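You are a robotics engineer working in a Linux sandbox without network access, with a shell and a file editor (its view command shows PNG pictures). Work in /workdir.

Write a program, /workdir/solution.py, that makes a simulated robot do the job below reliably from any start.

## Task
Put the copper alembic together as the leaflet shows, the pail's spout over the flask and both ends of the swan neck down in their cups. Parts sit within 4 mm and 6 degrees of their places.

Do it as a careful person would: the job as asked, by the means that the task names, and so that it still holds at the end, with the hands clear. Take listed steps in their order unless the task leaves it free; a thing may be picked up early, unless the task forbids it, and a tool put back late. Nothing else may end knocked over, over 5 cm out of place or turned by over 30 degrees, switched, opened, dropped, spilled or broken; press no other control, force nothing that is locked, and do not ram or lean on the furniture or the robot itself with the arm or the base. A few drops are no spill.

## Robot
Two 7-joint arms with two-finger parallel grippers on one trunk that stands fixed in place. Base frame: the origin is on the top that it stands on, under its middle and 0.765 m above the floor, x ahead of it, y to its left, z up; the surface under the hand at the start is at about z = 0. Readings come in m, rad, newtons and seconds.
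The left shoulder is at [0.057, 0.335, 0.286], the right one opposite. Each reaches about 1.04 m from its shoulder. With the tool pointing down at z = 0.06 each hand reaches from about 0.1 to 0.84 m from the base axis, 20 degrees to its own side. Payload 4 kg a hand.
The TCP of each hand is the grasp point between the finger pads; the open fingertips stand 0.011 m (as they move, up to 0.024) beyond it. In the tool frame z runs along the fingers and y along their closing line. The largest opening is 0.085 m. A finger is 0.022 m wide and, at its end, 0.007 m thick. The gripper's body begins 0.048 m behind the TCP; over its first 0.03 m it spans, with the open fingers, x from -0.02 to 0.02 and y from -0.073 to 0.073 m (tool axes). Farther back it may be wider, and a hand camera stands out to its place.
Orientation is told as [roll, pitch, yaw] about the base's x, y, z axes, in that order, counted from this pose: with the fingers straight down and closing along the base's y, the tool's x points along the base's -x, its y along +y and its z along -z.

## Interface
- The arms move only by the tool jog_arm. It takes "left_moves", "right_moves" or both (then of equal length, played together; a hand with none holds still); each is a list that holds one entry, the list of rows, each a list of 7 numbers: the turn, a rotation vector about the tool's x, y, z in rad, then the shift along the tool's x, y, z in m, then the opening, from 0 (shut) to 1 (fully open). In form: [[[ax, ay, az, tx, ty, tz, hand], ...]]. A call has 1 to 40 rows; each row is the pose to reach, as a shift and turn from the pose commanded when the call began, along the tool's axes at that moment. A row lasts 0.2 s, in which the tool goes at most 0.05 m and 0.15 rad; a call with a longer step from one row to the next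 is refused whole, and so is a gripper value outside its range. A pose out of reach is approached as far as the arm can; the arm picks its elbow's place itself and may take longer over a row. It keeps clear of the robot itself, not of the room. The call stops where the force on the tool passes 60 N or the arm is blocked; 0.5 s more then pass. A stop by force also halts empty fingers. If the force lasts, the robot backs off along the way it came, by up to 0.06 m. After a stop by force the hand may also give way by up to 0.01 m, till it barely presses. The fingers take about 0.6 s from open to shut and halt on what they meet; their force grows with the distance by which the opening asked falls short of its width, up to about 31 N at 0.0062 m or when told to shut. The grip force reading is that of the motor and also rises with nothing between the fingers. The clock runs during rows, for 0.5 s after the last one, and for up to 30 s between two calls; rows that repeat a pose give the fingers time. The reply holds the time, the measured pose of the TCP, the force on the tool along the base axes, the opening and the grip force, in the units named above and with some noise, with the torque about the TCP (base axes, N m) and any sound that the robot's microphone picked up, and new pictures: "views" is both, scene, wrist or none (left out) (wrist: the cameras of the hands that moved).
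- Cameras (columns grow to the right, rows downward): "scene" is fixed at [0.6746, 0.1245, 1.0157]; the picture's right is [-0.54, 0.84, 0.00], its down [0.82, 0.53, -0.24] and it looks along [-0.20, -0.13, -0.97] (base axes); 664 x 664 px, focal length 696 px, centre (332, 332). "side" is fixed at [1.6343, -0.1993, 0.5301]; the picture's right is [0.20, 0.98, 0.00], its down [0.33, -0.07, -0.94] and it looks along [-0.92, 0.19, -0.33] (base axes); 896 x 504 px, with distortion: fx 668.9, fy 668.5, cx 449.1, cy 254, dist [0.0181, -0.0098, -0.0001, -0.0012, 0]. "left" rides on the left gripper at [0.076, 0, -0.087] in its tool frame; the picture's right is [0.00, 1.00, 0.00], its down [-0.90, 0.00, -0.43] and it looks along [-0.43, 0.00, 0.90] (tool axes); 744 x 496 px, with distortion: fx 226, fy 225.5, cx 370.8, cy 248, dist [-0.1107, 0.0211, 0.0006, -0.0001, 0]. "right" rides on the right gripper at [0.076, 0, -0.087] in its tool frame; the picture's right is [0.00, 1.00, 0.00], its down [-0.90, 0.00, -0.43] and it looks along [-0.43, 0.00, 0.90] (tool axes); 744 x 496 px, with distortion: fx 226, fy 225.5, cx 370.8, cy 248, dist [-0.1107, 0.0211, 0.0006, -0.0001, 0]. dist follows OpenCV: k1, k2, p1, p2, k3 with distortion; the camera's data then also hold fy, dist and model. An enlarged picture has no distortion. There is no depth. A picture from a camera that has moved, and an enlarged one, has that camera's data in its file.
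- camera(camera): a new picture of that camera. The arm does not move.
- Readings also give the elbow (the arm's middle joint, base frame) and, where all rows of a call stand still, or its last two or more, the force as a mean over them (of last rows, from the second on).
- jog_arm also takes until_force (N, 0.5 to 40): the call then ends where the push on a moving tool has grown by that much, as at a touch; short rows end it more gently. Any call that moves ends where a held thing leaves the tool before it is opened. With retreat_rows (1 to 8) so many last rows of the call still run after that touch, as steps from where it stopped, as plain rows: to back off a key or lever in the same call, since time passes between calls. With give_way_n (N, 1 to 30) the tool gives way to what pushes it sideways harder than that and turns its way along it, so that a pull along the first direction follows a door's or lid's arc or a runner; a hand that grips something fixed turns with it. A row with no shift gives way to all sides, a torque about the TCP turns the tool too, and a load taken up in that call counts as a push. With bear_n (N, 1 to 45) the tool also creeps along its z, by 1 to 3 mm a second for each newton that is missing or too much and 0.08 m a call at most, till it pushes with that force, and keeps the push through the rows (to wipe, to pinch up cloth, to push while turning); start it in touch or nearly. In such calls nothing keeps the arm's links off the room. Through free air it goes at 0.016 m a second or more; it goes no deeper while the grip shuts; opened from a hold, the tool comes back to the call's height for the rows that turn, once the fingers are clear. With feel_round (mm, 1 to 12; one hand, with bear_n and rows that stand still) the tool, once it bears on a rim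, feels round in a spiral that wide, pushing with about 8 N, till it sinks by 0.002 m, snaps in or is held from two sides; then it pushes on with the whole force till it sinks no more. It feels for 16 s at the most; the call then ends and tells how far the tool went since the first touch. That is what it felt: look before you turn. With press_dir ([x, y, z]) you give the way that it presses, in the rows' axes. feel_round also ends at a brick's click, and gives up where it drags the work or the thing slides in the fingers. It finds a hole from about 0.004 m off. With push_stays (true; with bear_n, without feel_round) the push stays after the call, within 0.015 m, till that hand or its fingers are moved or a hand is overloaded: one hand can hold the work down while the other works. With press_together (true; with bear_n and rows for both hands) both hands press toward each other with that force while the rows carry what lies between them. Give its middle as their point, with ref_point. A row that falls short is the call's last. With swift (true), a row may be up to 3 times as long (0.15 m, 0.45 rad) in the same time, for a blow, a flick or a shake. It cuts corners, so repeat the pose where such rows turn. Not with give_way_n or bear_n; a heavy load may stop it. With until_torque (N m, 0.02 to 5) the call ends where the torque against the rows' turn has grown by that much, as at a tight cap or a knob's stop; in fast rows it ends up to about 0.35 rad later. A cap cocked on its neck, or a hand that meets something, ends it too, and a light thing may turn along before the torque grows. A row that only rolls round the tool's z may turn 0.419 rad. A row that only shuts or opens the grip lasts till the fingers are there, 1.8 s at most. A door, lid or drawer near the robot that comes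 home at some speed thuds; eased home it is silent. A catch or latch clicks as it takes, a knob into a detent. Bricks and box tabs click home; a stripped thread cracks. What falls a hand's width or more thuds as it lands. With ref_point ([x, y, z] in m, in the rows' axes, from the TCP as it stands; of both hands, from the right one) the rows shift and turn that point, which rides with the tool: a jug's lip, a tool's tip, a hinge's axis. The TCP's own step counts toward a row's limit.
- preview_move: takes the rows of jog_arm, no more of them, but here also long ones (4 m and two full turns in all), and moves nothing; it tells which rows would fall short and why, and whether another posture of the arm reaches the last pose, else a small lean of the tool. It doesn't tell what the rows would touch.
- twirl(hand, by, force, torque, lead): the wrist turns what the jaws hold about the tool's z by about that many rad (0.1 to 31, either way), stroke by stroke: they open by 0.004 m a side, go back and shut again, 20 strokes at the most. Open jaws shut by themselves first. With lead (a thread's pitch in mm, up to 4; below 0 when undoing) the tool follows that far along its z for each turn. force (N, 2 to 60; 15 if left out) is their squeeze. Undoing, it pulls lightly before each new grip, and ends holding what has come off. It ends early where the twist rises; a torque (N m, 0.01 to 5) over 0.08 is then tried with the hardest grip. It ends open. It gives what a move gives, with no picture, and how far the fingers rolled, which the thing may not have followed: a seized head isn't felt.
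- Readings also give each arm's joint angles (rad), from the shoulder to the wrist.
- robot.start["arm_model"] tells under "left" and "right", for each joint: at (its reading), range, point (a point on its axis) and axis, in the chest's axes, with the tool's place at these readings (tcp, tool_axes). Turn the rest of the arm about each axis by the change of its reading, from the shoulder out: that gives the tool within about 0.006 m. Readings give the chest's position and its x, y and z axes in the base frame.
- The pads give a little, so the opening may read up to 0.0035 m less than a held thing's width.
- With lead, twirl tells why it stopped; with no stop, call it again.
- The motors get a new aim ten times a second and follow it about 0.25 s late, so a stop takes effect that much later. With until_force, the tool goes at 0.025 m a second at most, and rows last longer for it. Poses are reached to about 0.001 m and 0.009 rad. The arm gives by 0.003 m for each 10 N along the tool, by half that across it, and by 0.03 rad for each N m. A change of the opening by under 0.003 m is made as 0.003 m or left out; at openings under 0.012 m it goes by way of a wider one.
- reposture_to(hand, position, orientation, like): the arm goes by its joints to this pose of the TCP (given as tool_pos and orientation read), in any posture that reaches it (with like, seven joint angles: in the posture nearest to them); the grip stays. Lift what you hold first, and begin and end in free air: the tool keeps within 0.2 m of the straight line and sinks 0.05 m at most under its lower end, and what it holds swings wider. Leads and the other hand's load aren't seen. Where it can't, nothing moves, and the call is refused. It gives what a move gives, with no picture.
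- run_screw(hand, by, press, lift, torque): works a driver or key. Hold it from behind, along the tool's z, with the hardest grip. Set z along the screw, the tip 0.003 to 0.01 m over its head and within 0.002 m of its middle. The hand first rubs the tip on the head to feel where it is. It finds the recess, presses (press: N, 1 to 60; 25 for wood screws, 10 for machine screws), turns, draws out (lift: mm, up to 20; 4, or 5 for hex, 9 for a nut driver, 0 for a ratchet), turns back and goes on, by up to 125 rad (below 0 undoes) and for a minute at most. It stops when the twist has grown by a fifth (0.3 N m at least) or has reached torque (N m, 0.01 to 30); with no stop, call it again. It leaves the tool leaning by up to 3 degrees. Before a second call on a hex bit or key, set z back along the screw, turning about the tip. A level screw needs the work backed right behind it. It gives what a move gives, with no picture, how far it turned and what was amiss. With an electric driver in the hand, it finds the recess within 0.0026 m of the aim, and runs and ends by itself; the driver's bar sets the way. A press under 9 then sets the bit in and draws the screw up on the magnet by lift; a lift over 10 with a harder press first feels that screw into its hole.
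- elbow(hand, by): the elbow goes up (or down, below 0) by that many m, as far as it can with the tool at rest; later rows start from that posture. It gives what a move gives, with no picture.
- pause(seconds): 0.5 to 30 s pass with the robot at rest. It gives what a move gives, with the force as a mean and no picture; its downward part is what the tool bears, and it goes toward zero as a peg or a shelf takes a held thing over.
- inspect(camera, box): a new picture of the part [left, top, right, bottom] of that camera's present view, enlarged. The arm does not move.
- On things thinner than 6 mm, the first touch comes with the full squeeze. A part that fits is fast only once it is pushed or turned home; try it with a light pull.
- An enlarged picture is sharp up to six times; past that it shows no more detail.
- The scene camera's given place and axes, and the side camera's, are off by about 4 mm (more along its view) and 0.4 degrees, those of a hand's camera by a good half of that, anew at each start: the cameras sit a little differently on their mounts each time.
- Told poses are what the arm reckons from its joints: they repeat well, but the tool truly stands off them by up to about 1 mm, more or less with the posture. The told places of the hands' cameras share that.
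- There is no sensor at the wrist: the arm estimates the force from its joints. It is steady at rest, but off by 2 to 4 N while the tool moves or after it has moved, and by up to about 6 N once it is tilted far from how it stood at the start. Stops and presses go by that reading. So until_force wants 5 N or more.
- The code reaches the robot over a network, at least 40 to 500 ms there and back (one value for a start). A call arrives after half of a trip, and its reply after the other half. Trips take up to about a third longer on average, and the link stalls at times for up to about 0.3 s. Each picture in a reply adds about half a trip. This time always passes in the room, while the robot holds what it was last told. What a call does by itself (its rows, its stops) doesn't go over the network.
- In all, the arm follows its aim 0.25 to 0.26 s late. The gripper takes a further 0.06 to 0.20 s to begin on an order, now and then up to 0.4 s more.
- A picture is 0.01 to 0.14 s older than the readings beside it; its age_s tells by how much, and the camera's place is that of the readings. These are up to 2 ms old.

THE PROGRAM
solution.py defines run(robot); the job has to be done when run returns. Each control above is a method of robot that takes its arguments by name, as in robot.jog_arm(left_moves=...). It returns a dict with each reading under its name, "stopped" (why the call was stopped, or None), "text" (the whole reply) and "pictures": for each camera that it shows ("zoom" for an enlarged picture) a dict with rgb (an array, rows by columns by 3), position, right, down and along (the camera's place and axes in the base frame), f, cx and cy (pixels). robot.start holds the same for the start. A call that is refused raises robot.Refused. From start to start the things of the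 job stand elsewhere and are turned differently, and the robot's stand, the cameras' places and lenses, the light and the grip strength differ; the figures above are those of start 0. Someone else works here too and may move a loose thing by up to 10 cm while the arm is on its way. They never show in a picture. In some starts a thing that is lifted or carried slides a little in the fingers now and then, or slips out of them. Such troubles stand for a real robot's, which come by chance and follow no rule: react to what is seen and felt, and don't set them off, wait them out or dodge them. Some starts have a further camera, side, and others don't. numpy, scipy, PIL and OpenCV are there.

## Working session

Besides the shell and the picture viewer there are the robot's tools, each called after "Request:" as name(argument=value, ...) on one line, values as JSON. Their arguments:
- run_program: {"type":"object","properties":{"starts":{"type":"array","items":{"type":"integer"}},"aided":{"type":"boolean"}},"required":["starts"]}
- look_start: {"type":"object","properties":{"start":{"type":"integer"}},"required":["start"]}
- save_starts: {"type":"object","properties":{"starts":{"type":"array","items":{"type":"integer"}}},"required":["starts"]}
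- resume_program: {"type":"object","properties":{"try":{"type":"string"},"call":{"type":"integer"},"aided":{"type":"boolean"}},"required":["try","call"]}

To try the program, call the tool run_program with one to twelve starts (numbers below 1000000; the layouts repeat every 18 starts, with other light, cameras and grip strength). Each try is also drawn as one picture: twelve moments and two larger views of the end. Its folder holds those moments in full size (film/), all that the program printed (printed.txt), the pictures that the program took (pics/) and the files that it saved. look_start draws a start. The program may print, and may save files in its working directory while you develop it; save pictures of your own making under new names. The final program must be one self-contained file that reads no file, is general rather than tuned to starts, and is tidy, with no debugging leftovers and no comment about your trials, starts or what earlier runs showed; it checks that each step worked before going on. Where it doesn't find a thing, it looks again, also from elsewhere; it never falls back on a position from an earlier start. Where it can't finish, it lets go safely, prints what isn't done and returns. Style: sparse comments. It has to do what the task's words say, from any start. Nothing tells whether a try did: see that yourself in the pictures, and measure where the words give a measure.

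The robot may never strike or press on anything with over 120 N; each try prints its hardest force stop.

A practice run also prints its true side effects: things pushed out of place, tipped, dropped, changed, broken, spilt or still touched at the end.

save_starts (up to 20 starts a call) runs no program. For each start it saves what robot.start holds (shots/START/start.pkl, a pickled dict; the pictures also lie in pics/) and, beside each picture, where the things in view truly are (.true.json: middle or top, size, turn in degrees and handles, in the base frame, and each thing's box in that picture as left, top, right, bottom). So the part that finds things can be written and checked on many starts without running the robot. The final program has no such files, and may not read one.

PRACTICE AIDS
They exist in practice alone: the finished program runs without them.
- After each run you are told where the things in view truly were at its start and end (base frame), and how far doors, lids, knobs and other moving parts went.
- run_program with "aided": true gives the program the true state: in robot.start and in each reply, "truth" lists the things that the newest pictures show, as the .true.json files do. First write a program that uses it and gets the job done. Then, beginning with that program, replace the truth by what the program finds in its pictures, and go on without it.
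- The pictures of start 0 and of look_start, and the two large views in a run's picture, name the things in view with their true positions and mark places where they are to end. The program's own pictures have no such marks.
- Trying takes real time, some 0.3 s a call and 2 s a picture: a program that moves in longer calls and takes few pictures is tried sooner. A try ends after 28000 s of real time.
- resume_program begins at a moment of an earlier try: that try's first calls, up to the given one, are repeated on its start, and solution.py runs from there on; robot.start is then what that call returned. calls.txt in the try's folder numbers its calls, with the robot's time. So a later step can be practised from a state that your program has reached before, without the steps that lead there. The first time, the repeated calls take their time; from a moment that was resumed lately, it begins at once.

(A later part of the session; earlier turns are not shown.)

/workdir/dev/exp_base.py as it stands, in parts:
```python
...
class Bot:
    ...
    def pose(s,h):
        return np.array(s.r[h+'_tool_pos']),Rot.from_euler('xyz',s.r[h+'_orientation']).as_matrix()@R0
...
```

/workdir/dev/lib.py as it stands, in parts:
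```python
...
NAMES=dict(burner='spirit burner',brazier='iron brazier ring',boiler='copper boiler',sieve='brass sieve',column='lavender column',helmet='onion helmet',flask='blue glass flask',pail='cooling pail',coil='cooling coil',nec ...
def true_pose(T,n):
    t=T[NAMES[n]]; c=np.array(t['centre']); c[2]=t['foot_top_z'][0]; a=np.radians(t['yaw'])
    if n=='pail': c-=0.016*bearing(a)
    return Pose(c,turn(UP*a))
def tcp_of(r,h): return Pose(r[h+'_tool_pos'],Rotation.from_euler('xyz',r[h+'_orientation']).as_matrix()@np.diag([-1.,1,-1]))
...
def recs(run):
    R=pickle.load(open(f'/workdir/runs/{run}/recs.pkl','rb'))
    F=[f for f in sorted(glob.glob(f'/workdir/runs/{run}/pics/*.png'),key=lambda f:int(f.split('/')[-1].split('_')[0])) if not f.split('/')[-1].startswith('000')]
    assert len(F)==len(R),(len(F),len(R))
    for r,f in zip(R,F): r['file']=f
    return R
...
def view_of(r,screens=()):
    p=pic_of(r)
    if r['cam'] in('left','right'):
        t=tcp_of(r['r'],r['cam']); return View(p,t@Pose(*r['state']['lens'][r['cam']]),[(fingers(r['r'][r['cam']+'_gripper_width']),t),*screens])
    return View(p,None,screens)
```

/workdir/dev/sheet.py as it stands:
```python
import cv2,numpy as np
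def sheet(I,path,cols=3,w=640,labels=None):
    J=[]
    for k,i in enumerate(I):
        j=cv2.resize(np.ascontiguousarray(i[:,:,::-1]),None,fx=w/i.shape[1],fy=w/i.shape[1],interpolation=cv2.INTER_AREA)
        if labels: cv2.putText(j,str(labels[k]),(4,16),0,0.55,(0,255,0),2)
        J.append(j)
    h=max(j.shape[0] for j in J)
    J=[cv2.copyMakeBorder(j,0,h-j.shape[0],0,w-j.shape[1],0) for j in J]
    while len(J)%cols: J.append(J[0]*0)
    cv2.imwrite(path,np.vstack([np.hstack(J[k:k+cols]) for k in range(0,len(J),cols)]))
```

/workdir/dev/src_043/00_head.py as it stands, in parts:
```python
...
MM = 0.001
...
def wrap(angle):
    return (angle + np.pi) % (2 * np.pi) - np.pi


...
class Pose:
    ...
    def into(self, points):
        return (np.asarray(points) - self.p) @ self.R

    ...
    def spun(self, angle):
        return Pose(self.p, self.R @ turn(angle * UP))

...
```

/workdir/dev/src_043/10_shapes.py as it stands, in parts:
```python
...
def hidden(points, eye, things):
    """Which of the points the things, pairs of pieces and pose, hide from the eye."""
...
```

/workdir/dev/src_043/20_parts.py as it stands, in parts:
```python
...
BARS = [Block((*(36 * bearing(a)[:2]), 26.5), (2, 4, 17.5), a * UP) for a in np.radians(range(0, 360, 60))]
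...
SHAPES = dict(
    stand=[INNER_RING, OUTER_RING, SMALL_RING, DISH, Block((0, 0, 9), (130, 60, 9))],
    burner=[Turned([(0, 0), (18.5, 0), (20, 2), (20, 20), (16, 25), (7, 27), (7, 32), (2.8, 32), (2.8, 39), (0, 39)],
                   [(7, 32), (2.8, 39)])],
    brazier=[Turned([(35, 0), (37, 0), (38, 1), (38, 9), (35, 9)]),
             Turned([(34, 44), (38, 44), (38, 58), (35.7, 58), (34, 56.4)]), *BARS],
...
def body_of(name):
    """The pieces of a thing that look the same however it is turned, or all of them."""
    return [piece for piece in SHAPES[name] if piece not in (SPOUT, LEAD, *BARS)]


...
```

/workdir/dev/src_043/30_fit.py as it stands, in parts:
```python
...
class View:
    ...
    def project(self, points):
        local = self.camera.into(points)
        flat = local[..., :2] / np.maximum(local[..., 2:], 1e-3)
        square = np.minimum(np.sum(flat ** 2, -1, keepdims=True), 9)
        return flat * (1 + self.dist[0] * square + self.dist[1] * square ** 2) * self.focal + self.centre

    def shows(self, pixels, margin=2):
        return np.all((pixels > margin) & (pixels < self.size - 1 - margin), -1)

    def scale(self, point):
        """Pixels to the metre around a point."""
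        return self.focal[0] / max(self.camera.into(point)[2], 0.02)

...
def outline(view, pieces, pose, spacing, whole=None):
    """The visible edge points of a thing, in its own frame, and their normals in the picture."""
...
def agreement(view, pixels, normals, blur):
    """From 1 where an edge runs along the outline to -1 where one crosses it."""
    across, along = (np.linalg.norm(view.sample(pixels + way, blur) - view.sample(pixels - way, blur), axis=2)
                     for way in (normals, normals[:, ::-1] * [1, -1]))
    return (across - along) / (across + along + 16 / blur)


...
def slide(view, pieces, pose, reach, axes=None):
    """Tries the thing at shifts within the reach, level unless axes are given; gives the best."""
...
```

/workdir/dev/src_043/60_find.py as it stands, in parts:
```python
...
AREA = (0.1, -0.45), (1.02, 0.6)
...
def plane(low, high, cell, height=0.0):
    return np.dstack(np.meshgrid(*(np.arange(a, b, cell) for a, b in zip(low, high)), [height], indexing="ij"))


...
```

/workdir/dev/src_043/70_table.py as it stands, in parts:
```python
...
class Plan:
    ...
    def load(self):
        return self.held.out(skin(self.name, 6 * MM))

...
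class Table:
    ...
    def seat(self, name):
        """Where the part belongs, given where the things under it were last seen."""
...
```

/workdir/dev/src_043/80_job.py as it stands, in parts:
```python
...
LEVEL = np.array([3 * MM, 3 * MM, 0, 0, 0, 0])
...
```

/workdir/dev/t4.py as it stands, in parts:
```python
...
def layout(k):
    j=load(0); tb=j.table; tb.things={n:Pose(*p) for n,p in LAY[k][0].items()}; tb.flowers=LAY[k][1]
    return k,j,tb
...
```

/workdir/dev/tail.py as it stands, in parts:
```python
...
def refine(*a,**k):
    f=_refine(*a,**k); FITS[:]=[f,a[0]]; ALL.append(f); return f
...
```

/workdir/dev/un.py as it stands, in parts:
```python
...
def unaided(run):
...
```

View /workdir/view/s1.png

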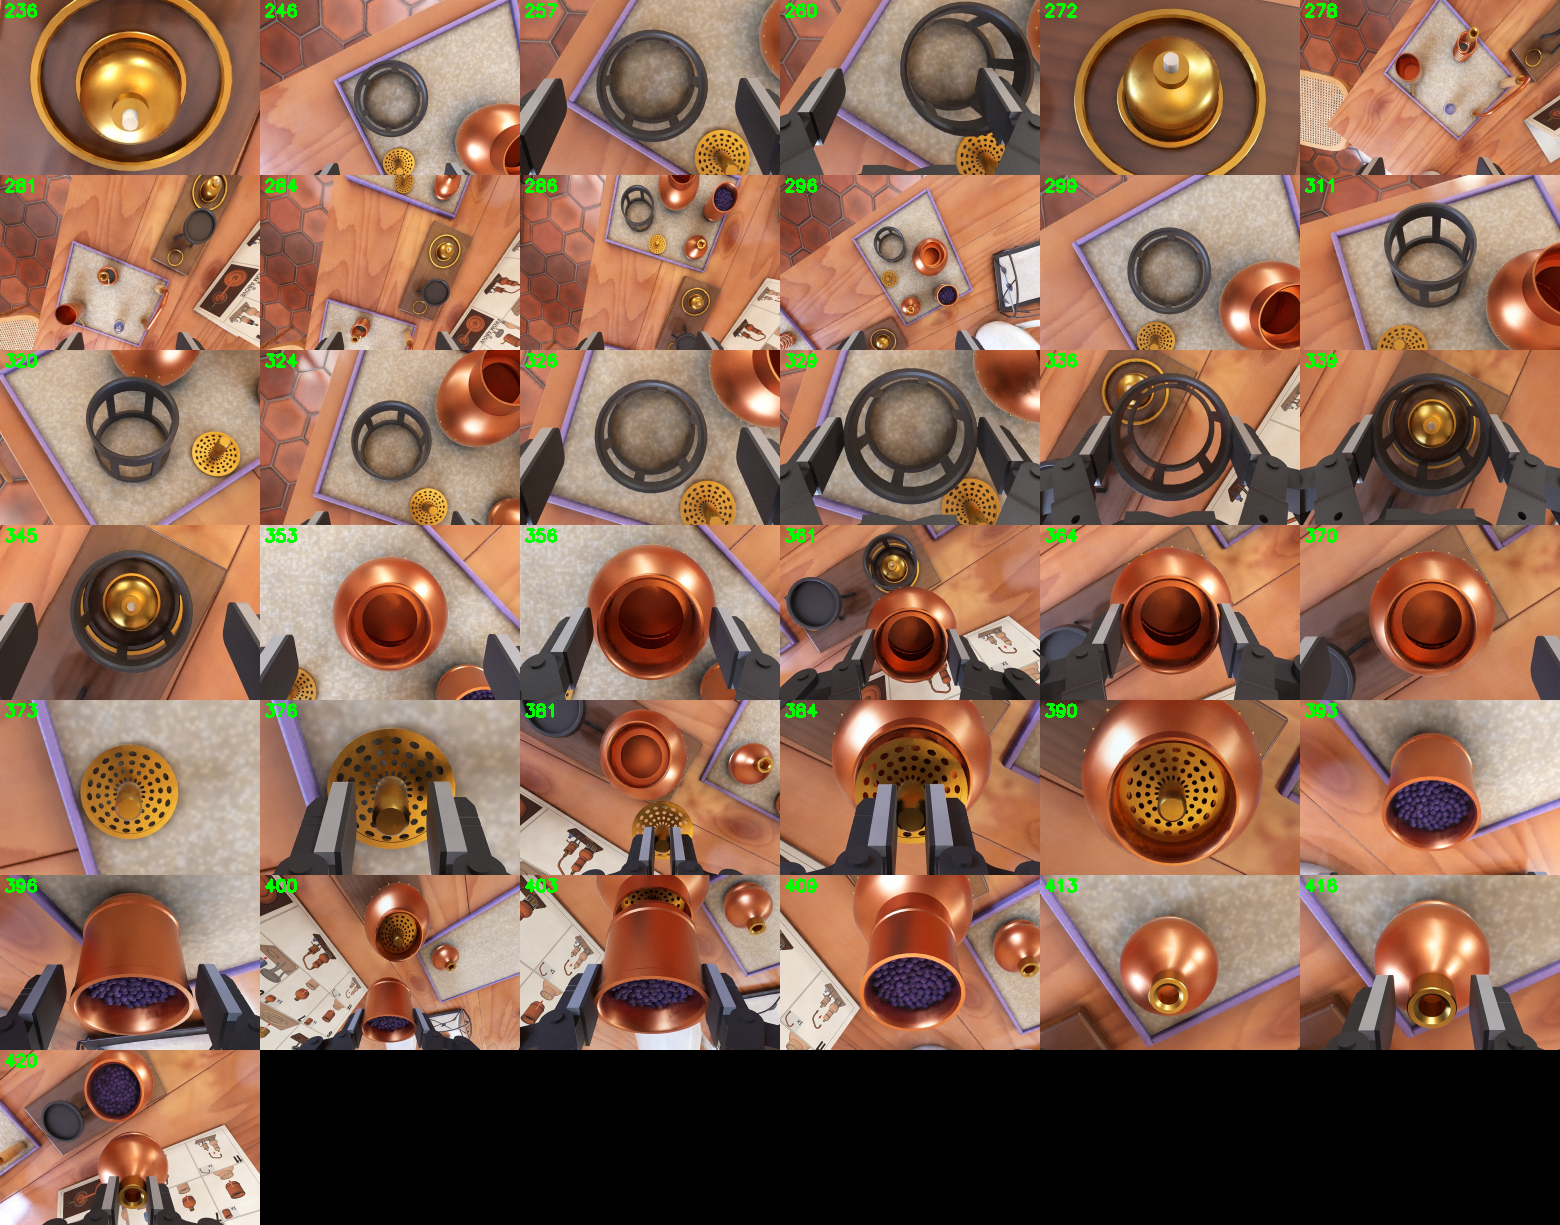

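```bash
cd /workdir; cat dev/un.py; cat src/30_fit.py; cat dev/t4.py | head -60
```

```text
from t4 import *
def unaided(run):
    F=[f for f in sorted(glob.glob(f'/workdir/dev/data/{run}/pics/*.png'),key=lambda f:int(f.split('/')[-1].split('_')[0])) if not f.split('/')[-1].startswith('000')]
    C=[l.split() for l in open(f'/workdir/dev/data/{run}/calls.txt')]; C=[int(c[0]) for c in C if c[3] in('inspect','camera')]
    P=dict(zip(C,F)); nominal=load(0).arms[0].lens
    def pic(c):
        p=json.load(open(P[c][:-3]+'json')); p['rgb']=cv2.imread(P[c])[:,:,::-1].copy(); return p
    lens=[]
    for c in C[:2]:
        v=View(pic(c),nominal); e=pad_edges(0.085)
        pose=slide(v,e,slide(v,e,Pose(),15*MM,np.eye(3)),3*MM,np.eye(3)); f=refine([v],e,pose,[3*MM]*3+[0.004]*3,(0.8,0.6,0.4)); lens.append(f.pose.inv()@nominal)
    def view(c,a,screens=()):
        p=pic(c); t=View(p).camera@nominal.inv()
        return View(p,t@lens[a],[(fingers(0.085),t),*screens])
    return view,C
def built(k,upto):
    k,j,tb=layout(k)
    for n in list(PARTS)[:upto]: tb.things[n]=tb.seat(n); tb.seated.add(n); tb.placed.add(n)
    for n in list(PARTS)[upto:]: del tb.things[n]
    return j,tb
def aim(views):
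    A=np.zeros((3,3)); b=np.zeros(3)
    for v in views:
        d=unit(v.camera.R@np.r_[(v.size/2-v.centre)/v.focal,1]); M=np.eye(3)-np.outer(d,d); A+=M; b+=M@v.camera.p
    return np.linalg.solve(A,b)
# ---------------------------------------------------------------- measuring in pictures

def grain(colours, blur=1.0):
    """The edges in a picture, as the cosine and sine of twice the angle of their normals; weak ones count less."""
    dx, dy = (cv2.Scharr(colours, -1, *order, scale=blur / 32) for order in ((1, 0), (0, 1)))
    xx, yy, xy = (np.einsum("ijk,ijk->ij", a, b) for a, b in ((dx, dx), (dy, dy), (dx, dy)))
    return np.dstack([xx - yy, 2 * xy]) / (xx + yy + 120)[..., None]


class View:
    """A picture with its camera, and the things that may stand in its way."""

    def __init__(self, picture, camera=None, screens=()):
        axes = np.stack([picture["right"], picture["down"], picture["along"]], 1)
        self.camera = camera or Pose(picture["position"], Rotation.from_matrix(axes).as_matrix())
        self.focal = np.array([picture["f"], picture.get("fy", picture["f"])])
        self.centre = np.array([picture["cx"], picture["cy"]]) - 0.5
        self.dist = picture.get("dist", np.zeros(5))
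        self.rgb = picture["rgb"]
        self.size = np.array(self.rgb.shape[1::-1])
        self.screens = list(screens)
        self.blurred, self.grains = {}, {}

    def project(self, points):
        local = self.camera.into(points)
        flat = local[..., :2] / np.maximum(local[..., 2:], 1e-3)
        square = np.minimum(np.sum(flat ** 2, -1, keepdims=True), 9)
        return flat * (1 + self.dist[0] * square + self.dist[1] * square ** 2) * self.focal + self.centre

    def shows(self, pixels, margin=2):
        return np.all((pixels > margin) & (pixels < self.size - 1 - margin), -1)

    def scale(self, point):
        """Pixels to the metre around a point."""
        return self.focal[0] / max(self.camera.into(point)[2], 0.02)

    def axes(self, point):
        """Two directions across the line of sight to a point, and that line, as columns."""
        return np.linalg.svd([point - self.camera.p])[2][::-1].T

    def softened(self, blur):
        blur = max(0.7, round(blur * 2) / 2)
        if blur not in self.blurred:
            self.blurred[blur] = cv2.GaussianBlur(np.sqrt(self.rgb.astype(np.float32) + 20) * 22, (0, 0), blur)
        return self.blurred[blur]

    def grain(self, blur):
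        """Its edges, blurred by that many metres at a hand's length."""
        if blur not in self.grains:
            pixels = blur * self.focal[0] / 0.24
            self.grains[blur] = cv2.GaussianBlur(grain(self.softened(pixels / 2), pixels), (0, 0), 0.7 * pixels)
        return self.grains[blur]

    def sample(self, pixels, blur=0.7):
        return cv2.remap(self.softened(blur), np.float32(pixels), None, cv2.INTER_LINEAR,
                         borderMode=cv2.BORDER_REPLICATE)


def outline(view, pieces, pose, spacing, whole=None):
    """The visible edge points of a thing, in its own frame, and their normals in the picture."""
    eye = pose.into(view.camera.p)
    points, tangents = (np.vstack(x) for x in zip(*(piece.edges(eye, spacing) for piece in pieces)))
    total = len(points)
    keep = view.shows(view.project(pose.out(points)), 4)
    keep[keep] = ~hidden(pose.out(points[keep]), view.camera.p, [(whole or pieces, pose)])
    total -= np.sum(view.shows(view.project(pose.out(points)), 4) & ~keep)
    keep[keep] = ~hidden(pose.out(points[keep]), view.camera.p, view.screens)
    points, tangents = points[keep], tangents[keep]
    along = view.project(pose.out(points + tangents * 0.1 * MM)) - view.project(pose.out(points))
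    return points, unit(along[:, ::-1] * [1, -1]), len(points) / max(total, 1)


def slopes(view, pixels, normals, reach, blur):
    """How sharply the colour changes along each normal, at whole pixels within the reach."""
    steps = np.arange(-reach - 1, reach + 2)
    colours = view.sample(pixels[:, None] + steps[:, None] * normals[:, None], blur)
    return np.linalg.norm(colours[:, 2:] - colours[:, :-2], axis=2) / 2


def agreement(view, pixels, normals, blur):
    """From 1 where an edge runs along the outline to -1 where one crosses it."""
    across, along = (np.linalg.norm(view.sample(pixels + way, blur) - view.sample(pixels - way, blur), axis=2)
                     for way in (normals, normals[:, ::-1] * [1, -1]))
    return (across - along) / (across + along + 16 / blur)


@dataclass
class Fit:
    pose: Pose
    match: float = 0.0   # share of the visible outline that lies on an edge
    seen: float = 0.0    # share of the outline that is in view
    agreement: float = 0.0

    @property
    def evidence(self):
        return self.match + self.agreement


def slide(view, pieces, pose, reach, axes=None):
    """Tries the thing at shifts within the reach, level unless axes are given; gives the best."""
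    points, normals, _ = outline(view, pieces, pose, 2 * MM)
    if len(points) < 12:
        return pose
    points = pose.out(points)
    axes = np.eye(3)[:2] if axes is None else np.array(axes)
    scale = view.scale(points.mean(0))
    step = max(reach / 14, 0.7 / scale, 0.3 * MM)
    line = np.arange(-np.ceil(reach / step), np.ceil(reach / step) + 1) * step
    shifts = np.stack(np.meshgrid(*[line] * len(axes)), -1).reshape(-1, len(axes))
    shifts = shifts[np.linalg.norm(shifts, axis=1) <= reach + step / 2] @ axes
    score = agreement(view, view.project(points + shifts[:, None]), normals, max(0.7, 0.5 * step * scale))
    return pose.moved(shifts[np.argmax(score.mean(1))])


def swivel(views, marks, pieces, pose, angles):
    """Turns a standing thing by that one of the angles at which its marks lie best on the edges."""
    def merit(pose):
        total = 0.0
        for view in views:
            points, normals, _ = outline(view, marks, pose, 2 * MM, pieces)
            if len(points):
                blur = max(0.7, 0.8 * MM * view.scale(pose.p))
                total += np.sum(agreement(view, view.project(pose.out(points))[None], normals, blur) - 0.1)
        return total

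    return max((pose.spun(angle) for angle in angles), key=merit)


def refine(views, pieces, pose, freedom, windows=(1.5, 1.0, 0.6, 0.45), pivot=(0, 0, 0), axes=np.eye(3)):
    """Pulls the outline onto the edges. Freedom: how far it may shift (m) and turn (rad), by axis."""
    origin, freedom = pose, np.maximum(freedom, 1e-6)
    offset = np.zeros(6)

    def placed(offset):
        R = turn(axes @ offset[3:]) @ origin.R
        return Pose(origin.out(pivot) + axes @ offset[:3] - R @ pivot, R)

    for window in windows:
        rows, misses, weights, hits, seen, runs = [], [], [], [], [], []
        for view in views:
            scale = view.scale(pose.out(pivot))
            points, normals, share = outline(view, pieces, pose, max(MM, 3 / scale))
            seen.append(share)
            if len(points) < 12:
                continue
            pixels = view.project(pose.out(points))
            reach = int(max(2.0, window * MM * scale)) + 1
            slope = slopes(view, pixels, normals, reach, max(0.7, 0.12 * MM * scale))
            steps = np.arange(1 - reach, reach)
            peaks = (slope[:, 1:-1] >= slope[:, :-2]) & (slope[:, 1:-1] > slope[:, 2:])
            merit = peaks * np.sqrt(slope[:, 1:-1]) * np.exp(-(steps / reach) ** 2)
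            best = merit.argmax(1)
            a, b, c = (slope[np.arange(len(best)), best + k] for k in range(3))
            miss = steps[best] + np.clip(0.5 * (a - c) / np.minimum(a - 2 * b + c, -1e-6), -0.5, 0.5)
            strength = (merit.max(1) > 0) * b ** 2 / (b ** 2 + 16)
            rates = [np.sum((view.project(placed(offset + d).out(points)) - pixels) * normals, 1) / 1e-5
                     for d in np.eye(6) * 1e-5]
            tolerance = max(0.8, 0.3 * MM * scale)
            rows.append(np.stack(rates, 1) / tolerance)
            misses.append(miss / tolerance)
            weights.append(strength)
            hits.append((strength > 0.25) & (np.abs(miss) < tolerance))
            runs.append(agreement(view, pixels[None], normals, max(0.7, 0.2 * MM * scale))[0])
        if not rows:
            return Fit(pose)
        rows, misses, weights = np.vstack(rows), np.concatenate(misses), np.concatenate(weights)
        change = np.zeros(6)
        for softness in (3 * window, 2 * window, 1.5 * window, 1.5 * window):
            weight = 0.2 * weights / (1 + ((misses - rows @ change) / softness) ** 2) ** 2
            change = np.linalg.solve((rows.T * weight) @ rows + np.diag(freedom ** -2),
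                                     (rows.T * weight) @ misses - offset / freedom ** 2)
        offset = offset + change
        pose = placed(offset)
    return Fit(pose, float(np.concatenate(hits).mean()), max(seen), float(np.concatenate(runs).mean()))


from lib import *
import time
def load(k):
    class Rb: start=pickle.load(open(f'/workdir/shots/{k}/start.pkl','rb'))
    return Job(Rb)
LAY=pickle.load(open('/workdir/dev/layouts.pkl','rb'))
def layout(k):
    j=load(0); tb=j.table; tb.things={n:Pose(*p) for n,p in LAY[k][0].items()}; tb.flowers=LAY[k][1]
    return k,j,tb
def tilt(p): return np.degrees(np.arcsin(p.R[2,0]))
if __name__=='__main__':
  for i in range(int(sys.argv[1]),int(sys.argv[2])):
    k,j,tb=layout(i); t=time.time(); out=[]
    for n in PARTS:
        p=tb.advance(j.arms,n)
        if p is None:
            try:
                q=tb.detour(j.arms,n); out.append(f'DETOUR {q.name} {np.round(q.spot.p*1e3)}'); tb.things[q.name]=q.spot@q.stance; p=tb.advance(j.arms,n)
            except Trouble as e: out.append(n+' NONE')
        if p: out.append(f"{n[:3]} {p.arm.side[0]}{tilt(p.tool(tb.things[n])):.0f}")
        tb.things[n]=tb.seat(n); tb.seated.add(n); tb.placed.add(n)
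    print(k,'|'.join(out),'%.0f'%(time.time()-t),flush=True)
```

```bash
cd /workdir/dev; cat lib.py; cat > b1.py <<'EOF'
from un import *
view,C=unaided('043_start152')
k,j,tb=layout(152%18)
print({n:(np.round(p.p*1e3),round(np.degrees(p.yaw),1)) for n,p in tb.things.items() if n in('stand','brazier')})
def scan(c,a,pose,reach=30):
    v=view(c,a)
    body=body_of('brazier')
    f=refine([v],body,slide(v,body,slide(v,body,pose,reach*MM),5*MM),LEVEL)
    out=[]
    for d in range(0,60,2):
        p=Pose(f.pose.p).spun(np.radians(d))
        pts,nor,_=outline(v,BARS,p,2*MM,SHAPES['brazier'])
        blur=max(0.7,0.8*MM*v.scale(p.p))
        out.append(np.sum(agreement(v,v.project(p.out(pts))[None],nor,blur)-0.1) if len(pts) else 0)
    print(c,np.round(f.pose.p*1e3,1),round(f.evidence,2),'best',2*int(np.argmax(out)),np.round(out).astype(int))
    return f.pose
p=tb.things['brazier']
for c in (246,257,260,299,311,320,324,326,329):
    p=scan(c,0,p)
scan(345,0,tb.seat('brazier'))
scan(361,1,tb.seat('brazier'))
EOF
OMP_NUM_THREADS=1 python b1.py
```

```text
import sys,glob,pickle,json; sys.path.insert(0,'/workdir/dev')
exec(''.join(open(f).read() for f in sorted(glob.glob(__import__('os').environ.get('SRC','/workdir/src')+'/*.py'))))
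from sheet import sheet
np.set_printoptions(precision=2,suppress=True,linewidth=200)
NAMES=dict(burner='spirit burner',brazier='iron brazier ring',boiler='copper boiler',sieve='brass sieve',column='lavender column',helmet='onion helmet',flask='blue glass flask',pail='cooling pail',coil='cooling coil',neck='swan neck',stand='alembic stand',leaflet='alembic leaflet')
def true_pose(T,n):
    t=T[NAMES[n]]; c=np.array(t['centre']); c[2]=t['foot_top_z'][0]; a=np.radians(t['yaw'])
    if n=='pail': c-=0.016*bearing(a)
    return Pose(c,turn(UP*a))
def tcp_of(r,h): return Pose(r[h+'_tool_pos'],Rotation.from_euler('xyz',r[h+'_orientation']).as_matrix()@np.diag([-1.,1,-1]))
def draw(view,pieces,pose,im=None,k=1,col=(0,255,0),sp=1.5):
    if im is None: im=cv2.resize(view.rgb,None,fx=k,fy=k,interpolation=cv2.INTER_CUBIC)
    P,N,_=outline(view,pieces,pose,sp*MM)
    for u in (view.project(pose.out(P))+0.5)*k-0.5: cv2.circle(im,tuple(np.round(u*8).astype(int)),6,col,-1,cv2.LINE_AA,3)
    return im
def crop(view,pieces,pose,im,k=1,m=15):
    P,N,_=outline(view,pieces,pose,2*MM); U=view.project(pose.out(P))*k
    if not len(U): return im
    c=(U.min(0)+U.max(0))/2; h=(U.max(0)-U.min(0)).max()/2+m
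    return cv2.getRectSubPix(im,(int(2*h),int(2*h)),tuple(c.astype(float)))
def recs(run):
    R=pickle.load(open(f'/workdir/runs/{run}/recs.pkl','rb'))
    F=[f for f in sorted(glob.glob(f'/workdir/runs/{run}/pics/*.png'),key=lambda f:int(f.split('/')[-1].split('_')[0])) if not f.split('/')[-1].startswith('000')]
    assert len(F)==len(R),(len(F),len(R))
    for r,f in zip(R,F): r['file']=f
    return R
def pic_of(r):
    p=dict(r['pic']); p['rgb']=cv2.imread(r['file'])[:,:,::-1].copy(); return p
def view_of(r,screens=()):
    p=pic_of(r)
    if r['cam'] in('left','right'):
        t=tcp_of(r['r'],r['cam']); return View(p,t@Pose(*r['state']['lens'][r['cam']]),[(fingers(r['r'][r['cam']+'_gripper_width']),t),*screens])
    return View(p,None,screens)
{'stand': (array([503., -51.,  -0.]), np.float64(131.0)), 'brazier': (array([831., -36.,   8.]), np.float64(0.0))}
246 [827.1 -35.3   8. ] 0.66 best 14 [ -79  -59  -71  -80  -75  -70  -41  -24  -44  -74  -77  -73  -67  -56  -79 -103 -108 -109 -103 -106 -105 -110 -110 -108 -114 -105 -104  -99 -105 -100]
257 [830.4 -36.9   8. ] 1.12 best 12 [-35 -13 -36 -37 -37 -33  -9 -13 -14 -31 -38 -38 -35 -14 -25 -57 -66 -67 -69 -68 -61 -68 -69 -70 -72 -69 -69 -66 -70 -66]
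260 [832.  -70.9   8. ] 1.11 best 16 [  5  18   9  -6 -10 -16   3  18  29  12  -7  -8 -12 -11  -2   6  -2  -6 -16 -15 -14 -13 -14 -17 -14 -13 -12  -7  -9 -18]
299 [829.  -69.5   8. ] 0.66 best 16 [ -99  -71  -58  -75  -79  -76  -72  -39  -38  -61  -74  -78  -76  -63  -61  -93 -107 -103 -106 -107 -113 -114 -118 -112 -110 -110 -111 -109 -107 -110]
311 [832.2 -70.3   8. ] 1.3 best 16 [ 30  37  19  10   7  10  24  47  60  30  14   9   6  19  33  34  23  13   3  -5  -7  -7  -9 -10  -5  -1  -4  -5  -9   5]
320 [831.7 -70.5   8. ] 1.31 best 16 [26 26 12  4 -3 -9 16 36 39 20 -2 -4 -1  4 28 24 10 10  2 -2 -3  3 -4 -4 -7 -9 -7 -4  3 11]
324 [831.9 -70.9   8. ] 1.13 best 2 [ 24  31  17   6   8   4   9  29  29  16   1  -6  -8  -2   3   1  -9 -21 -24 -22 -12 -13 -13 -15 -13 -12 -10  -4   2  11]
326 [831.7 -70.4   8. ] 1.12 best 14 [-42 -15 -25 -35 -37 -37 -30 -12 -14 -30 -44 -48 -50 -46 -22 -44 -69 -63 -63 -64 -67 -54 -55 -57 -52 -50 -55 -56 -52 -55]
329 [831.6 -70.3   8. ] 1.09 best 16 [-36  -4 -20 -36 -37 -36 -23   5   7 -15 -42 -46 -45 -37 -11 -34 -64 -59 -57 -58 -65 -58 -55 -57 -57 -55 -53 -55 -50 -52]
345 [ 547.9 -104.2   18. ] 1.11 best 14 [-48 -47 -44 -45 -43 -40 -34 -12 -17 -33 -35 -35 -32 -18 -18 -43 -54 -58 -53 -52 -34 -37 -57 -63 -54 -49 -47 -47 -47 -49]
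361 [ 545.4 -102.4   18. ] 1.07 best 42 [-12 -11 -11 -10  -5  -5   0  10   9  -5  -9  -4   2  13  17  14  -1  -2  -1  13  10  18   7  -4  -6 -14 -16 -17 -17 -17]
```

```bash
cd /workdir/dev; cat > b2.py <<'EOF'
from un import *
run=sys.argv[1]
view,C=unaided(run)
print(C[:24])
k,j,tb=layout(int(run.split('start')[1])%18)
low,high=(-0.3,-1.0),(1.3,0.8)
grid=plane(low,high,3*MM,0.0)
ims=[]
V=[view(c,0) for c in C[2:9]]
Z=[view(c,0) for c in C[10:15]]
cover=sum(z.shows(z.project(grid)).astype(int) for z in Z)
stack=[]
for v in V:
    px=v.project(grid); im=cv2.remap(v.rgb,np.float32(px),None,cv2.INTER_LINEAR).astype(float)
    ok=v.shows(px)&(v.camera.into(grid)[...,2]>0.1)
    ok&=~hidden(grid.reshape(-1,3),v.camera.p,v.screens+[(SHAPES['leaflet'],tb.things['leaflet'])]).reshape(ok.shape)
    im[~ok]=np.nan; stack.append(im)
m=np.nan_to_num(np.nanmedian(stack,0)).astype(np.uint8).copy()
cs,_=cv2.findContours(np.uint8(cover>0),cv2.RETR_LIST,cv2.CHAIN_APPROX_NONE); cv2.drawContours(m,cs,-1,(0,255,0),1)
def uv(p): return int((p[1]-low[1])/0.003),int((p[0]-low[0])/0.003)
for a in j.arms: cv2.circle(m,uv(a.shoulder),6,(0,255,255),2); cv2.circle(m,uv(a.shoulder),int(0.85/0.003),(0,255,255),1); cv2.circle(m,uv(a.rest.p),3,(255,255,0),2)
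cv2.rectangle(m,uv(AREA[0]),uv(AREA[1]),(255,0,255),1)
cv2.circle(m,uv((0.322,-0.402)),8,(255,255,255),2)
cv2.imwrite('/workdir/view/s1.png',cv2.resize(m,None,fx=1.6,fy=1.6)[:,:,::-1])
EOF
OMP_NUM_THREADS=1 python b2.py 043_start144 2>&1 | grep -v Warn
```

```text
  m=np.nan_to_num(np.nanmedian(stack,0)).astype(np.uint8).copy()
[6, 12, 16, 25, 27, 30, 33, 35, 45, 48, 52, 55, 58, 60, 70, 73, 76, 83, 85, 88, 94, 97, 106, 109]
```

View /workdir/view/s1.png

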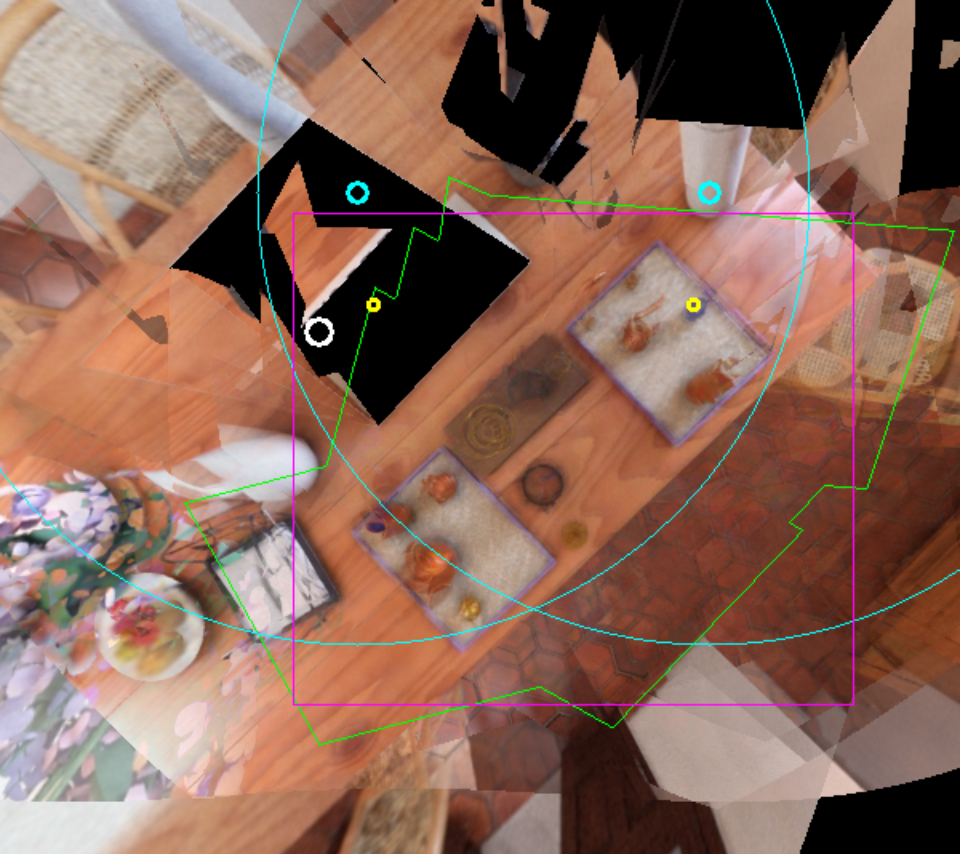

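```bash
cd /workdir; for d in $(ls -d runs/0* ); do if [ -f $d/printed.txt ] && grep -q "Not in place" $d/printed.txt; then echo "$d: $(grep -c Setback $d/printed.txt) $(grep Setback $d/printed.txt | tail -1 | cut -c1-70)"; fi; done; ls -d runs/0* | wc -l; grep -l "held thing left" runs/0*/printed.txt | wc -l; ls dev/*.py | tr '\n' ' '; ls dev/data | cut -c1-3 | uniq -c | tr '\n' ' '; cat dev/slip.py
```

```text
runs/013_start13: 6 Setback: the right arm was stopped on its way.
runs/013_start2: 6 Setback: the right arm was stopped on its way.
runs/013_start9: 6 Setback: the right arm was stopped on its way.
runs/015_start13: 5 Setback: the neck is not to be seen.
runs/015_start36: 5 Setback: the brazier is not where it was.
runs/017_start13: 0 
runs/017_start38: 0 
runs/017_start39: 0 
runs/018_start44: 5 Setback: the burner is not to be seen.
runs/018_start46: 5 Setback: the brazier is not where it was.
runs/019_start49: 6 Setback: the neck is not where it was.
runs/019_start53: 6 Setback: there is no room to handle the helmet.
runs/019_start54: 12 Setback: the column is not to be seen.
runs/020_start56: 10 Setback: the column is not where it was.
runs/020_start57: 6 Setback: the left arm was stopped on its way.
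runs/020_start60: 11 Setback: there is no room to handle the helmet.
runs/023_start61: 0 
runs/023_start62: 0 
runs/023_start63: 0 
runs/023_start64: 0 
runs/029_start70: 5 Setback: the right arm did not arrive (stopped in row 18 (right hand):
runs/029_start71: 6 Setback: the brazier is not to be seen.
runs/029_start72: 6 Setback: the burner is not where it was.
runs/029_start73: 13 Setback: the left arm has no clear way.
runs/029_start75: 14 Setback: the right arm did not arrive (out of reach).
runs/031_start72: 8 Setback: there is no room to handle the neck.
runs/031_start73: 11 Setback: the neck is not to be seen.
runs/031_start75: 11 Setback: the neck is not to be seen.
runs/031_start81: 8 Setback: the column is not to be seen.
runs/032_start82: 5 Setback: the neck is not to be seen.
runs/032_start84: 5 Setback: there is no room to handle the neck.
runs/032_start85: 6 Setback: the hand met something by the flask.
runs/036_start112: 6 Setback: the coil is not where it was.
runs/036_start116: 6 Setback: the coil is not where it was.
runs/036_start117: 5 Setback: the coil is not where it was.
runs/036_start118: 5 Setback: the coil is not where it was.
runs/036_start119: 7 Setback: the coil is not where it was.
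runs/039_start128: 7 Setback: the coil is not in the hand.
runs/041_start137: 8 Setback: there is no room to handle the burner.
runs/043_start144: 8 Setback: the column is not to be seen.
185
29
dev/aid.py dev/b1.py dev/b2.py dev/ba.py dev/c1.py dev/c2.py dev/c3.py dev/c4.py dev/c5.py dev/c6.py dev/c7.py dev/collect.py dev/drop.py dev/e1.py dev/e2.py dev/e3.py dev/ed.py dev/empty.py dev/end034.py dev/exp_base.py dev/f1.py dev/f10.py dev/f118.py dev/f118b.py dev/f2.py dev/f3.py dev/f4.py dev/f5.py dev/f6.py dev/f7.py dev/f8.py dev/f9.py dev/g1.py dev/g2.py dev/g3.py dev/g4.py dev/g5.py dev/g6.py dev/grid.py dev/h1.py dev/h10.py dev/h2.py dev/h3.py dev/h4.py dev/h5.py dev/h6.py dev/h7.py dev/h8.py dev/h9.py dev/i1.py dev/i2.py dev/i3.py dev/i4.py dev/k1.py dev/k10.py dev/k11.py dev/k12.py dev/k13.py dev/k2.py dev/k3.py dev/k4.py dev/k5.py dev/k6.py dev/k7.py dev/k8.py dev/k9.py dev/lib.py dev/mont.py dev/n1.py dev/n2.py dev/n3.py dev/n4.py dev/n5.py dev/n6.py dev/neck.py dev/opt.py dev/p1.py dev/p6.py dev/pailturn.py dev/rep.py dev/resume.py dev/s1.py dev/s2.py dev/script.py dev/sheet.py dev/slip.py dev/slips.py dev/t1.py dev/t2.py dev/t3.py dev/t4.py dev/t5.py dev/t6.py dev/t7.py dev/t8.py dev/t9.py dev/tab.py dev/tail.py dev/twist.py dev/u1.py dev/u2.py dev/u3.py dev/un.py dev/v1.py dev/v2.py dev/v3.py dev/w1.py dev/w2.py       3 028       6 029       1 030       6 031       4 032      10 033      10 034      10 035       6 036       5 037       3 038      10 039       1 040      10 041       1 042      12 043 
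# ---- experiment: the harness opens the fingers during a carry
_spy=Spy.__getattr__; DROPPED={}; RNG=[None]; FROM=[0]
def spy(s,name):
    call=_spy(s,name)
    def slipping(**kw):
        j=JOB[0]; p=j and j.carried
        if RNG[0] is None:
            RNG[0]=np.random.default_rng(int(s.start['right_tool_pos'][0]*1e6)+int(s.start['pictures']['scene']['rgb'].sum())); FROM[0]=int(RNG[0].choice(FIRSTS))
        key=p and p.arm.side+'_moves'
        if name!='jog_arm' or not p or p.spot or key not in kw or len(kw[key][0])<14 or not TAG[0].startswith('put') or DROPPED.get(p.name) or list(PARTS).index(p.name)<FROM[0]: return call(**kw)
        DROPPED[p.name]=1; rows=kw[key][0]; k=int(RNG[0].integers(7,min(18,len(rows)-3)))
        kw[key]=[[[*r[:6],0.0 if i<k else min(1.0,(p.arm.width+0.012)/OPEN)] for i,r in enumerate(rows[:k+3])]]
        r=dict(call(**kw)); r['stopped']='emulated slip'; log('DROP',p.name,'row',k,'of',len(rows),'tcp',np.round(np.array(r[p.arm.side+'_tool_pos'])*1e3))
        s.robot.pause(seconds=1); return r
    return slipping
Spy.__getattr__=spy
FIRSTS=[0,0,0,2,4,6]
```

```bash
cd /workdir/dev; cat tail.py | head -60; python - <<'EOF'
from lib import *
R=pickle.load(open(sorted(glob.glob('/workdir/dev/data/035_*/recs.pkl'))[0],'rb'))
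print(R[20].keys(), R[20]['state'].keys())
for i,r in enumerate(R[14:40],14): print(i,r.get('tag'),r['cam'])
EOF
```

```text
# ================= development only
import pickle, time as _time, traceback
np.set_printoptions(precision=1,suppress=True,linewidth=250)
NAMES=dict(burner='spirit burner',brazier='iron brazier ring',boiler='copper boiler',sieve='brass sieve',column='lavender column',helmet='onion helmet',flask='blue glass flask',pail='cooling pail',coil='cooling coil',neck='swan neck',stand='alembic stand',leaflet='alembic leaflet')
LOG=open('log.txt','w'); TRUTH={}; RECS=[]; TAG=['']; NOW=[0.0]; CALLS=[0]; LAST={}; JUST=[None]
def log(*a): print(f'[{CALLS[0]} {NOW[0]:.0f}s]',*a,file=LOG,flush=True)
def true_pose(n):
    if NAMES.get(n) not in TRUTH: return None
    t=TRUTH[NAMES[n]]; c=np.array(t['centre']); c[2]=t['foot_top_z'][0]; a=np.radians(t['yaw'])
    if n=='pail': c-=0.016*bearing(a)
    return Pose(c,turn(UP*a))
class Spy:
    def __init__(s,robot): s.robot=robot; s.start=robot.start; s.Refused=robot.Refused; s.note(robot.start,'start',{})
    def note(s,r,name,kw):
        NOW[0]=r.get('time',NOW[0])
        if 'left_tool_pos' in r: LAST.update({k:v for k,v in r.items() if k not in('pictures','truth','arm_model')})
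        for t in r.get('truth') or []:
            if t['name'] not in NAMES.values() and not t['name'].startswith('flower'): continue
            o=TRUTH.get(t['name'])
            if o and (np.abs(np.subtract(o['centre'],t['centre'])).max()>0.0025 or abs(o['tilt']-t['tilt'])>1) and not (JOB[0] and JOB[0].carried and NAMES[JOB[0].carried.name]==t['name']) and not (t['name']==JUST[0] and not JUST.__setitem__(0,None)): log('   MOVED',t['name'],o['centre'],o['yaw'],'->',t['centre'],t['yaw'],t['tilt'])
            TRUTH[t['name']]=t
        if r.get('stopped') or 'reach' in r['text'] or 'sound' in r['text'] or 'thud' in r['text']: log('   !!',name,r.get('stopped'),[l[:160] for l in r['text'].split('\n') if not l.startswith(('time','left_','right_','chest','stopped','left joints','right joints'))],'at',r.get('left_tool_pos') if 'left_moves' in kw else r.get('right_tool_pos'),'rows',len((kw.get('left_moves') or kw.get('right_moves') or [[]])[0]))
        if name!='start':
            for c,p in (r.get('pictures') or {}).items():
                q=dict(p); q['rgb']=None; q['kind']=c
                RECS.append(dict(cam=kw.get('camera'),tag=TAG[0],call=CALLS[0],pic=q,r=dict(LAST),truth=dict(TRUTH),state=STATE()))
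    def __getattr__(s,name):
        def call(**kw):
            CALLS[0]+=1
            t=_time.time()
            try: r=getattr(s.robot,name)(**kw); SPENT[name]=SPENT.get(name,0)+_time.time()-t
            except s.Refused as e: log('   REFUSED',name,str(e)[:200]); raise
            s.note(r,name,kw); return r
        return call
JOB=[None]; SPENT={}
def STATE():
    j=JOB[0]
    return j and dict(things={n:(p.p,p.R) for n,p in j.table.things.items()},lens={a.side:(a.lens.p,a.lens.R) for a in j.arms},flowers=j.table.flowers,held=j.carried and (j.carried.name,j.carried.held.p.copy(),j.carried.held.R.copy()))
def hook(cls,name,after,tag=None):
    f=getattr(cls,name,None)
    if f is None: return
    def g(self,*a,**k):
        if tag: old=TAG[0]; TAG[0]=tag(self,*a)
        t=_time.process_time(); before=after(self,None,a,None) if getattr(after,'pre',0) else None
        try: r=f(self,*a,**k)
        except Trouble as e:
            if not getattr(e,'told',0): e.told=1; log('TROUBLE in',name,':',e)
            raise
        except Exception as e:
            if not getattr(e,'told',0): e.told=1; log('EXC',traceback.format_exc()[-900:]); print('EXC',repr(e))
            raise
        finally:
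            if tag: TAG[0]=old
        after(self,r,a,before if getattr(after,'pre',0) else _time.process_time()-t); return r
    setattr(cls,name,g)
def vs(n,pose):
    t=true_pose(n)
    return '' if t is None else f'vs truth {(pose.p-t.p)*1e3} yaw {np.degrees(wrap(pose.yaw-t.yaw)):.0f}'Traceback (most recent call last):
  File "<stdin>", line 2, in <module>
IndexError: list index out of range
```

```bash
cd /workdir/dev; ls data/*/recs.pkl | cut -d/ -f2 | cut -c1-3 | uniq -c | tr '\n' ' '; python - <<'EOF'
from lib import *
f=sorted(glob.glob('/workdir/dev/data/*/recs.pkl'))
R=pickle.load(open([x for x in f if '/033' in x or '/034' in x or '/036' in x][0],'rb'))
print(R[20].keys(), R[20]['state'].keys())
print([(i,r.get('tag'),r['cam'][0]) for i,r in enumerate(R[14:40],14)])
EOF
```

```text
      3 028       6 029       6 031       4 032      10 033       6 036       5 037       3 038       1 040       1 042 dict_keys(['cam', 'tag', 'call', 'pic', 'r', 'truth', 'state']) dict_keys(['things', 'lens', 'flowers', 'held'])
[(14, 'survey', 'r'), (15, 'take burner', 'r'), (16, 'take burner', 'r'), (17, 'put burner', 'r'), (18, 'put burner', 'r'), (19, 'put burner', 'r'), (20, 'sits burner', 'r'), (21, 'examine brazier', 'r'), (22, 'take brazier', 'r'), (23, 'take brazier', 'r'), (24, 'put brazier', 'r'), (25, 'put brazier', 'r'), (26, 'sits brazier', 'r'), (27, 'take boiler', 'r'), (28, 'take boiler', 'r'), (29, 'put boiler', 'r'), (30, 'put boiler', 'r'), (31, 'sits boiler', 'r'), (32, 'take sieve', 'l'), (33, 'take sieve', 'l'), (34, 'put sieve', 'l'), (35, 'put sieve', 'l'), (36, 'sits sieve', 'l'), (37, 'take column', 'r'), (38, 'take column', 'r'), (39, 'put column', 'r')]
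```

```bash
cd /workdir/dev; cat > b3.py <<'EOF'
from lib import *
def data(run):
    R=pickle.load(open(f'{run}/recs.pkl','rb'))
    F=[f for f in sorted(glob.glob(f'{run}/pics/*.png'),key=lambda f:int(f.split('/')[-1].split('_')[0])) if not f.split('/')[-1].startswith('000')]
    if len(F)!=len(R): return []
    for r,f in zip(R,F): r['file']=f
    return R
OUT=[]
for run in sorted(glob.glob('/workdir/dev/data/*/recs.pkl')):
    run=run[:-9]
    for r in data(run):
        if r['tag'] not in('examine brazier','take brazier','sits brazier','put boiler') or NAMES['brazier'] not in r['truth']: continue
        t=r['truth'][NAMES['brazier']]
        if t['tilt']>2 or 'brazier' not in r['state']['things']: continue
        true=true_pose(r['truth'],'brazier')
        scr=[(SHAPES[n],Pose(*p)) for n,p in r['state']['things'].items() if n!='brazier']
        h=r['state']['held']
        if h: scr.append((SHAPES[h[0]],tcp_of(r['r'],r['cam'])@Pose(h[1],h[2])))
        v=view_of(r,scr); body=body_of('brazier')
        f=refine([v],body,slide(v,body,true,6*MM),LEVEL)
        if f.evidence<0.65 or f.seen<0.6: continue
        d=v.camera.p-true.out([0,0,0.03]); slant=np.degrees(np.arctan2(np.hypot(*d[:2]),d[2]))
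        OUT.append(dict(run=run.split('/')[-1],r={k:r[k] for k in('cam','tag','call','pic','r','state','file')},true=(true.p,true.R),p=f.pose.p,slant=slant,dist=np.linalg.norm(d)))
pickle.dump(OUT,open('/tmp/braz.pkl','wb')); print(len(OUT))
from collections import Counter
print(Counter((o['r']['tag'],int(o['slant']//10)*10) for o in OUT))
EOF
OMP_NUM_THREADS=1 python b3.py
cat > b4.py <<'EOF'
from lib import *
OUT=pickle.load(open('/tmp/braz.pkl','rb'))
def vw(o):
    r=o['r']; scr=[(SHAPES[n],Pose(*p)) for n,p in r['state']['things'].items() if n!='brazier']
    h=r['state']['held']
    if h: scr.append((SHAPES[h[0]],tcp_of(r['r'],r['cam'])@Pose(h[1],h[2])))
    return view_of(r,scr)
def err(p,o): return np.degrees(wrap(6*(p.yaw-Pose(*o['true']).yaw))/6)
if __name__=='__main__':
  rows=[]
  for o in OUT:
    v=vw(o); true=Pose(o['p'],o['true'][1]); out=[]
    for d in range(-30,30):
        p=true.spun(np.radians(d))
        pts,nor,_=outline(v,BARS,p,2*MM,SHAPES['brazier']); blur=max(0.7,0.8*MM*v.scale(p.p))
        out.append(np.sum(agreement(v,v.project(p.out(pts))[None],nor,blur)-0.1) if len(pts) else 0)
    out=np.array(out); near=np.abs(np.arange(-30,30))<=4
    rows.append((o['r']['tag'],int(o['slant']//10)*10,np.sort(out[near])[-2]-out[~near].max(),out.argmax()-30))
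  for key in sorted({r[:2] for r in rows}):
    m=np.array([r[2:] for r in rows if r[:2]==key]); print(key,len(m),'margin',np.round(np.sort(m[:,0])[:8]),'median',np.median(m[:,0]).round(),'wrong',m[np.abs(m[:,1])>3,1])
EOF
OMP_NUM_THREADS=1 python b4.py
```

```text
222
Counter({('take brazier', 10): 43, ('examine brazier', 0): 35, ('sits brazier', 10): 26, ('take brazier', 20): 21, ('put boiler', 10): 20, ('put boiler', 0): 20, ('take brazier', 0): 18, ('sits brazier', 20): 12, ('take brazier', 30): 10, ('sits brazier', 0): 9, ('examine brazier', 10): 8})
('examine brazier', 0) 35 margin [21. 21. 21. 21. 21. 22. 22. 23.] median 28.0 wrong []
('examine brazier', 10) 8 margin [-0.  2.  3.  3.  6.  6.  8.  9.] median 5.0 wrong []
('put boiler', 0) 20 margin [-10.  -9.  -8.  -5.  -4.  -3.  -3.  -2.] median 1.0 wrong [-12.  13.  13.  13.  11. -12.  12.  13. -12.  13.]
('put boiler', 10) 20 margin [-19. -12.  -6.  -6.  -3.  -2.  -2.  -1.] median 1.0 wrong [-13. -12. -13. -13.  13.  13. -13.]
('sits brazier', 0) 9 margin [-12.  -6.  -5.  -3.  -0.  -0.  17.  17.] median -0.0 wrong [ 13.  13.  12. -13.]
('sits brazier', 10) 26 margin [-15. -15. -14. -13. -12. -11. -10.  -7.] median -2.0 wrong [-13.  15. -13.  12.  14. -13. -13.  13. -13.  13.  13. -15. -14. -14.]
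('sits brazier', 20) 12 margin [ 0.  5.  8.  9. 14. 15. 16. 18.] median 15.0 wrong []
('take brazier', 0) 18 margin [ 0.  1.  5.  6.  7.  8.  8. 10.] median 15.0 wrong []
('take brazier', 10) 43 margin [-14. -13. -13. -13. -12. -12. -10.  -9.] median 4.0 wrong [-14.  14.  14.  14.  14. -13. -13. -13.  13.  13. -13. -15. -14. -15. -14. -14. -13.]
('take brazier', 20) 21 margin [-4.  0.  2.  7.  7. 12. 12. 12.] median 16.0 wrong [-14.]
('take brazier', 30) 10 margin [ 5. 10. 15. 16. 18. 23. 24. 25.] median 20.0 wrong []
```

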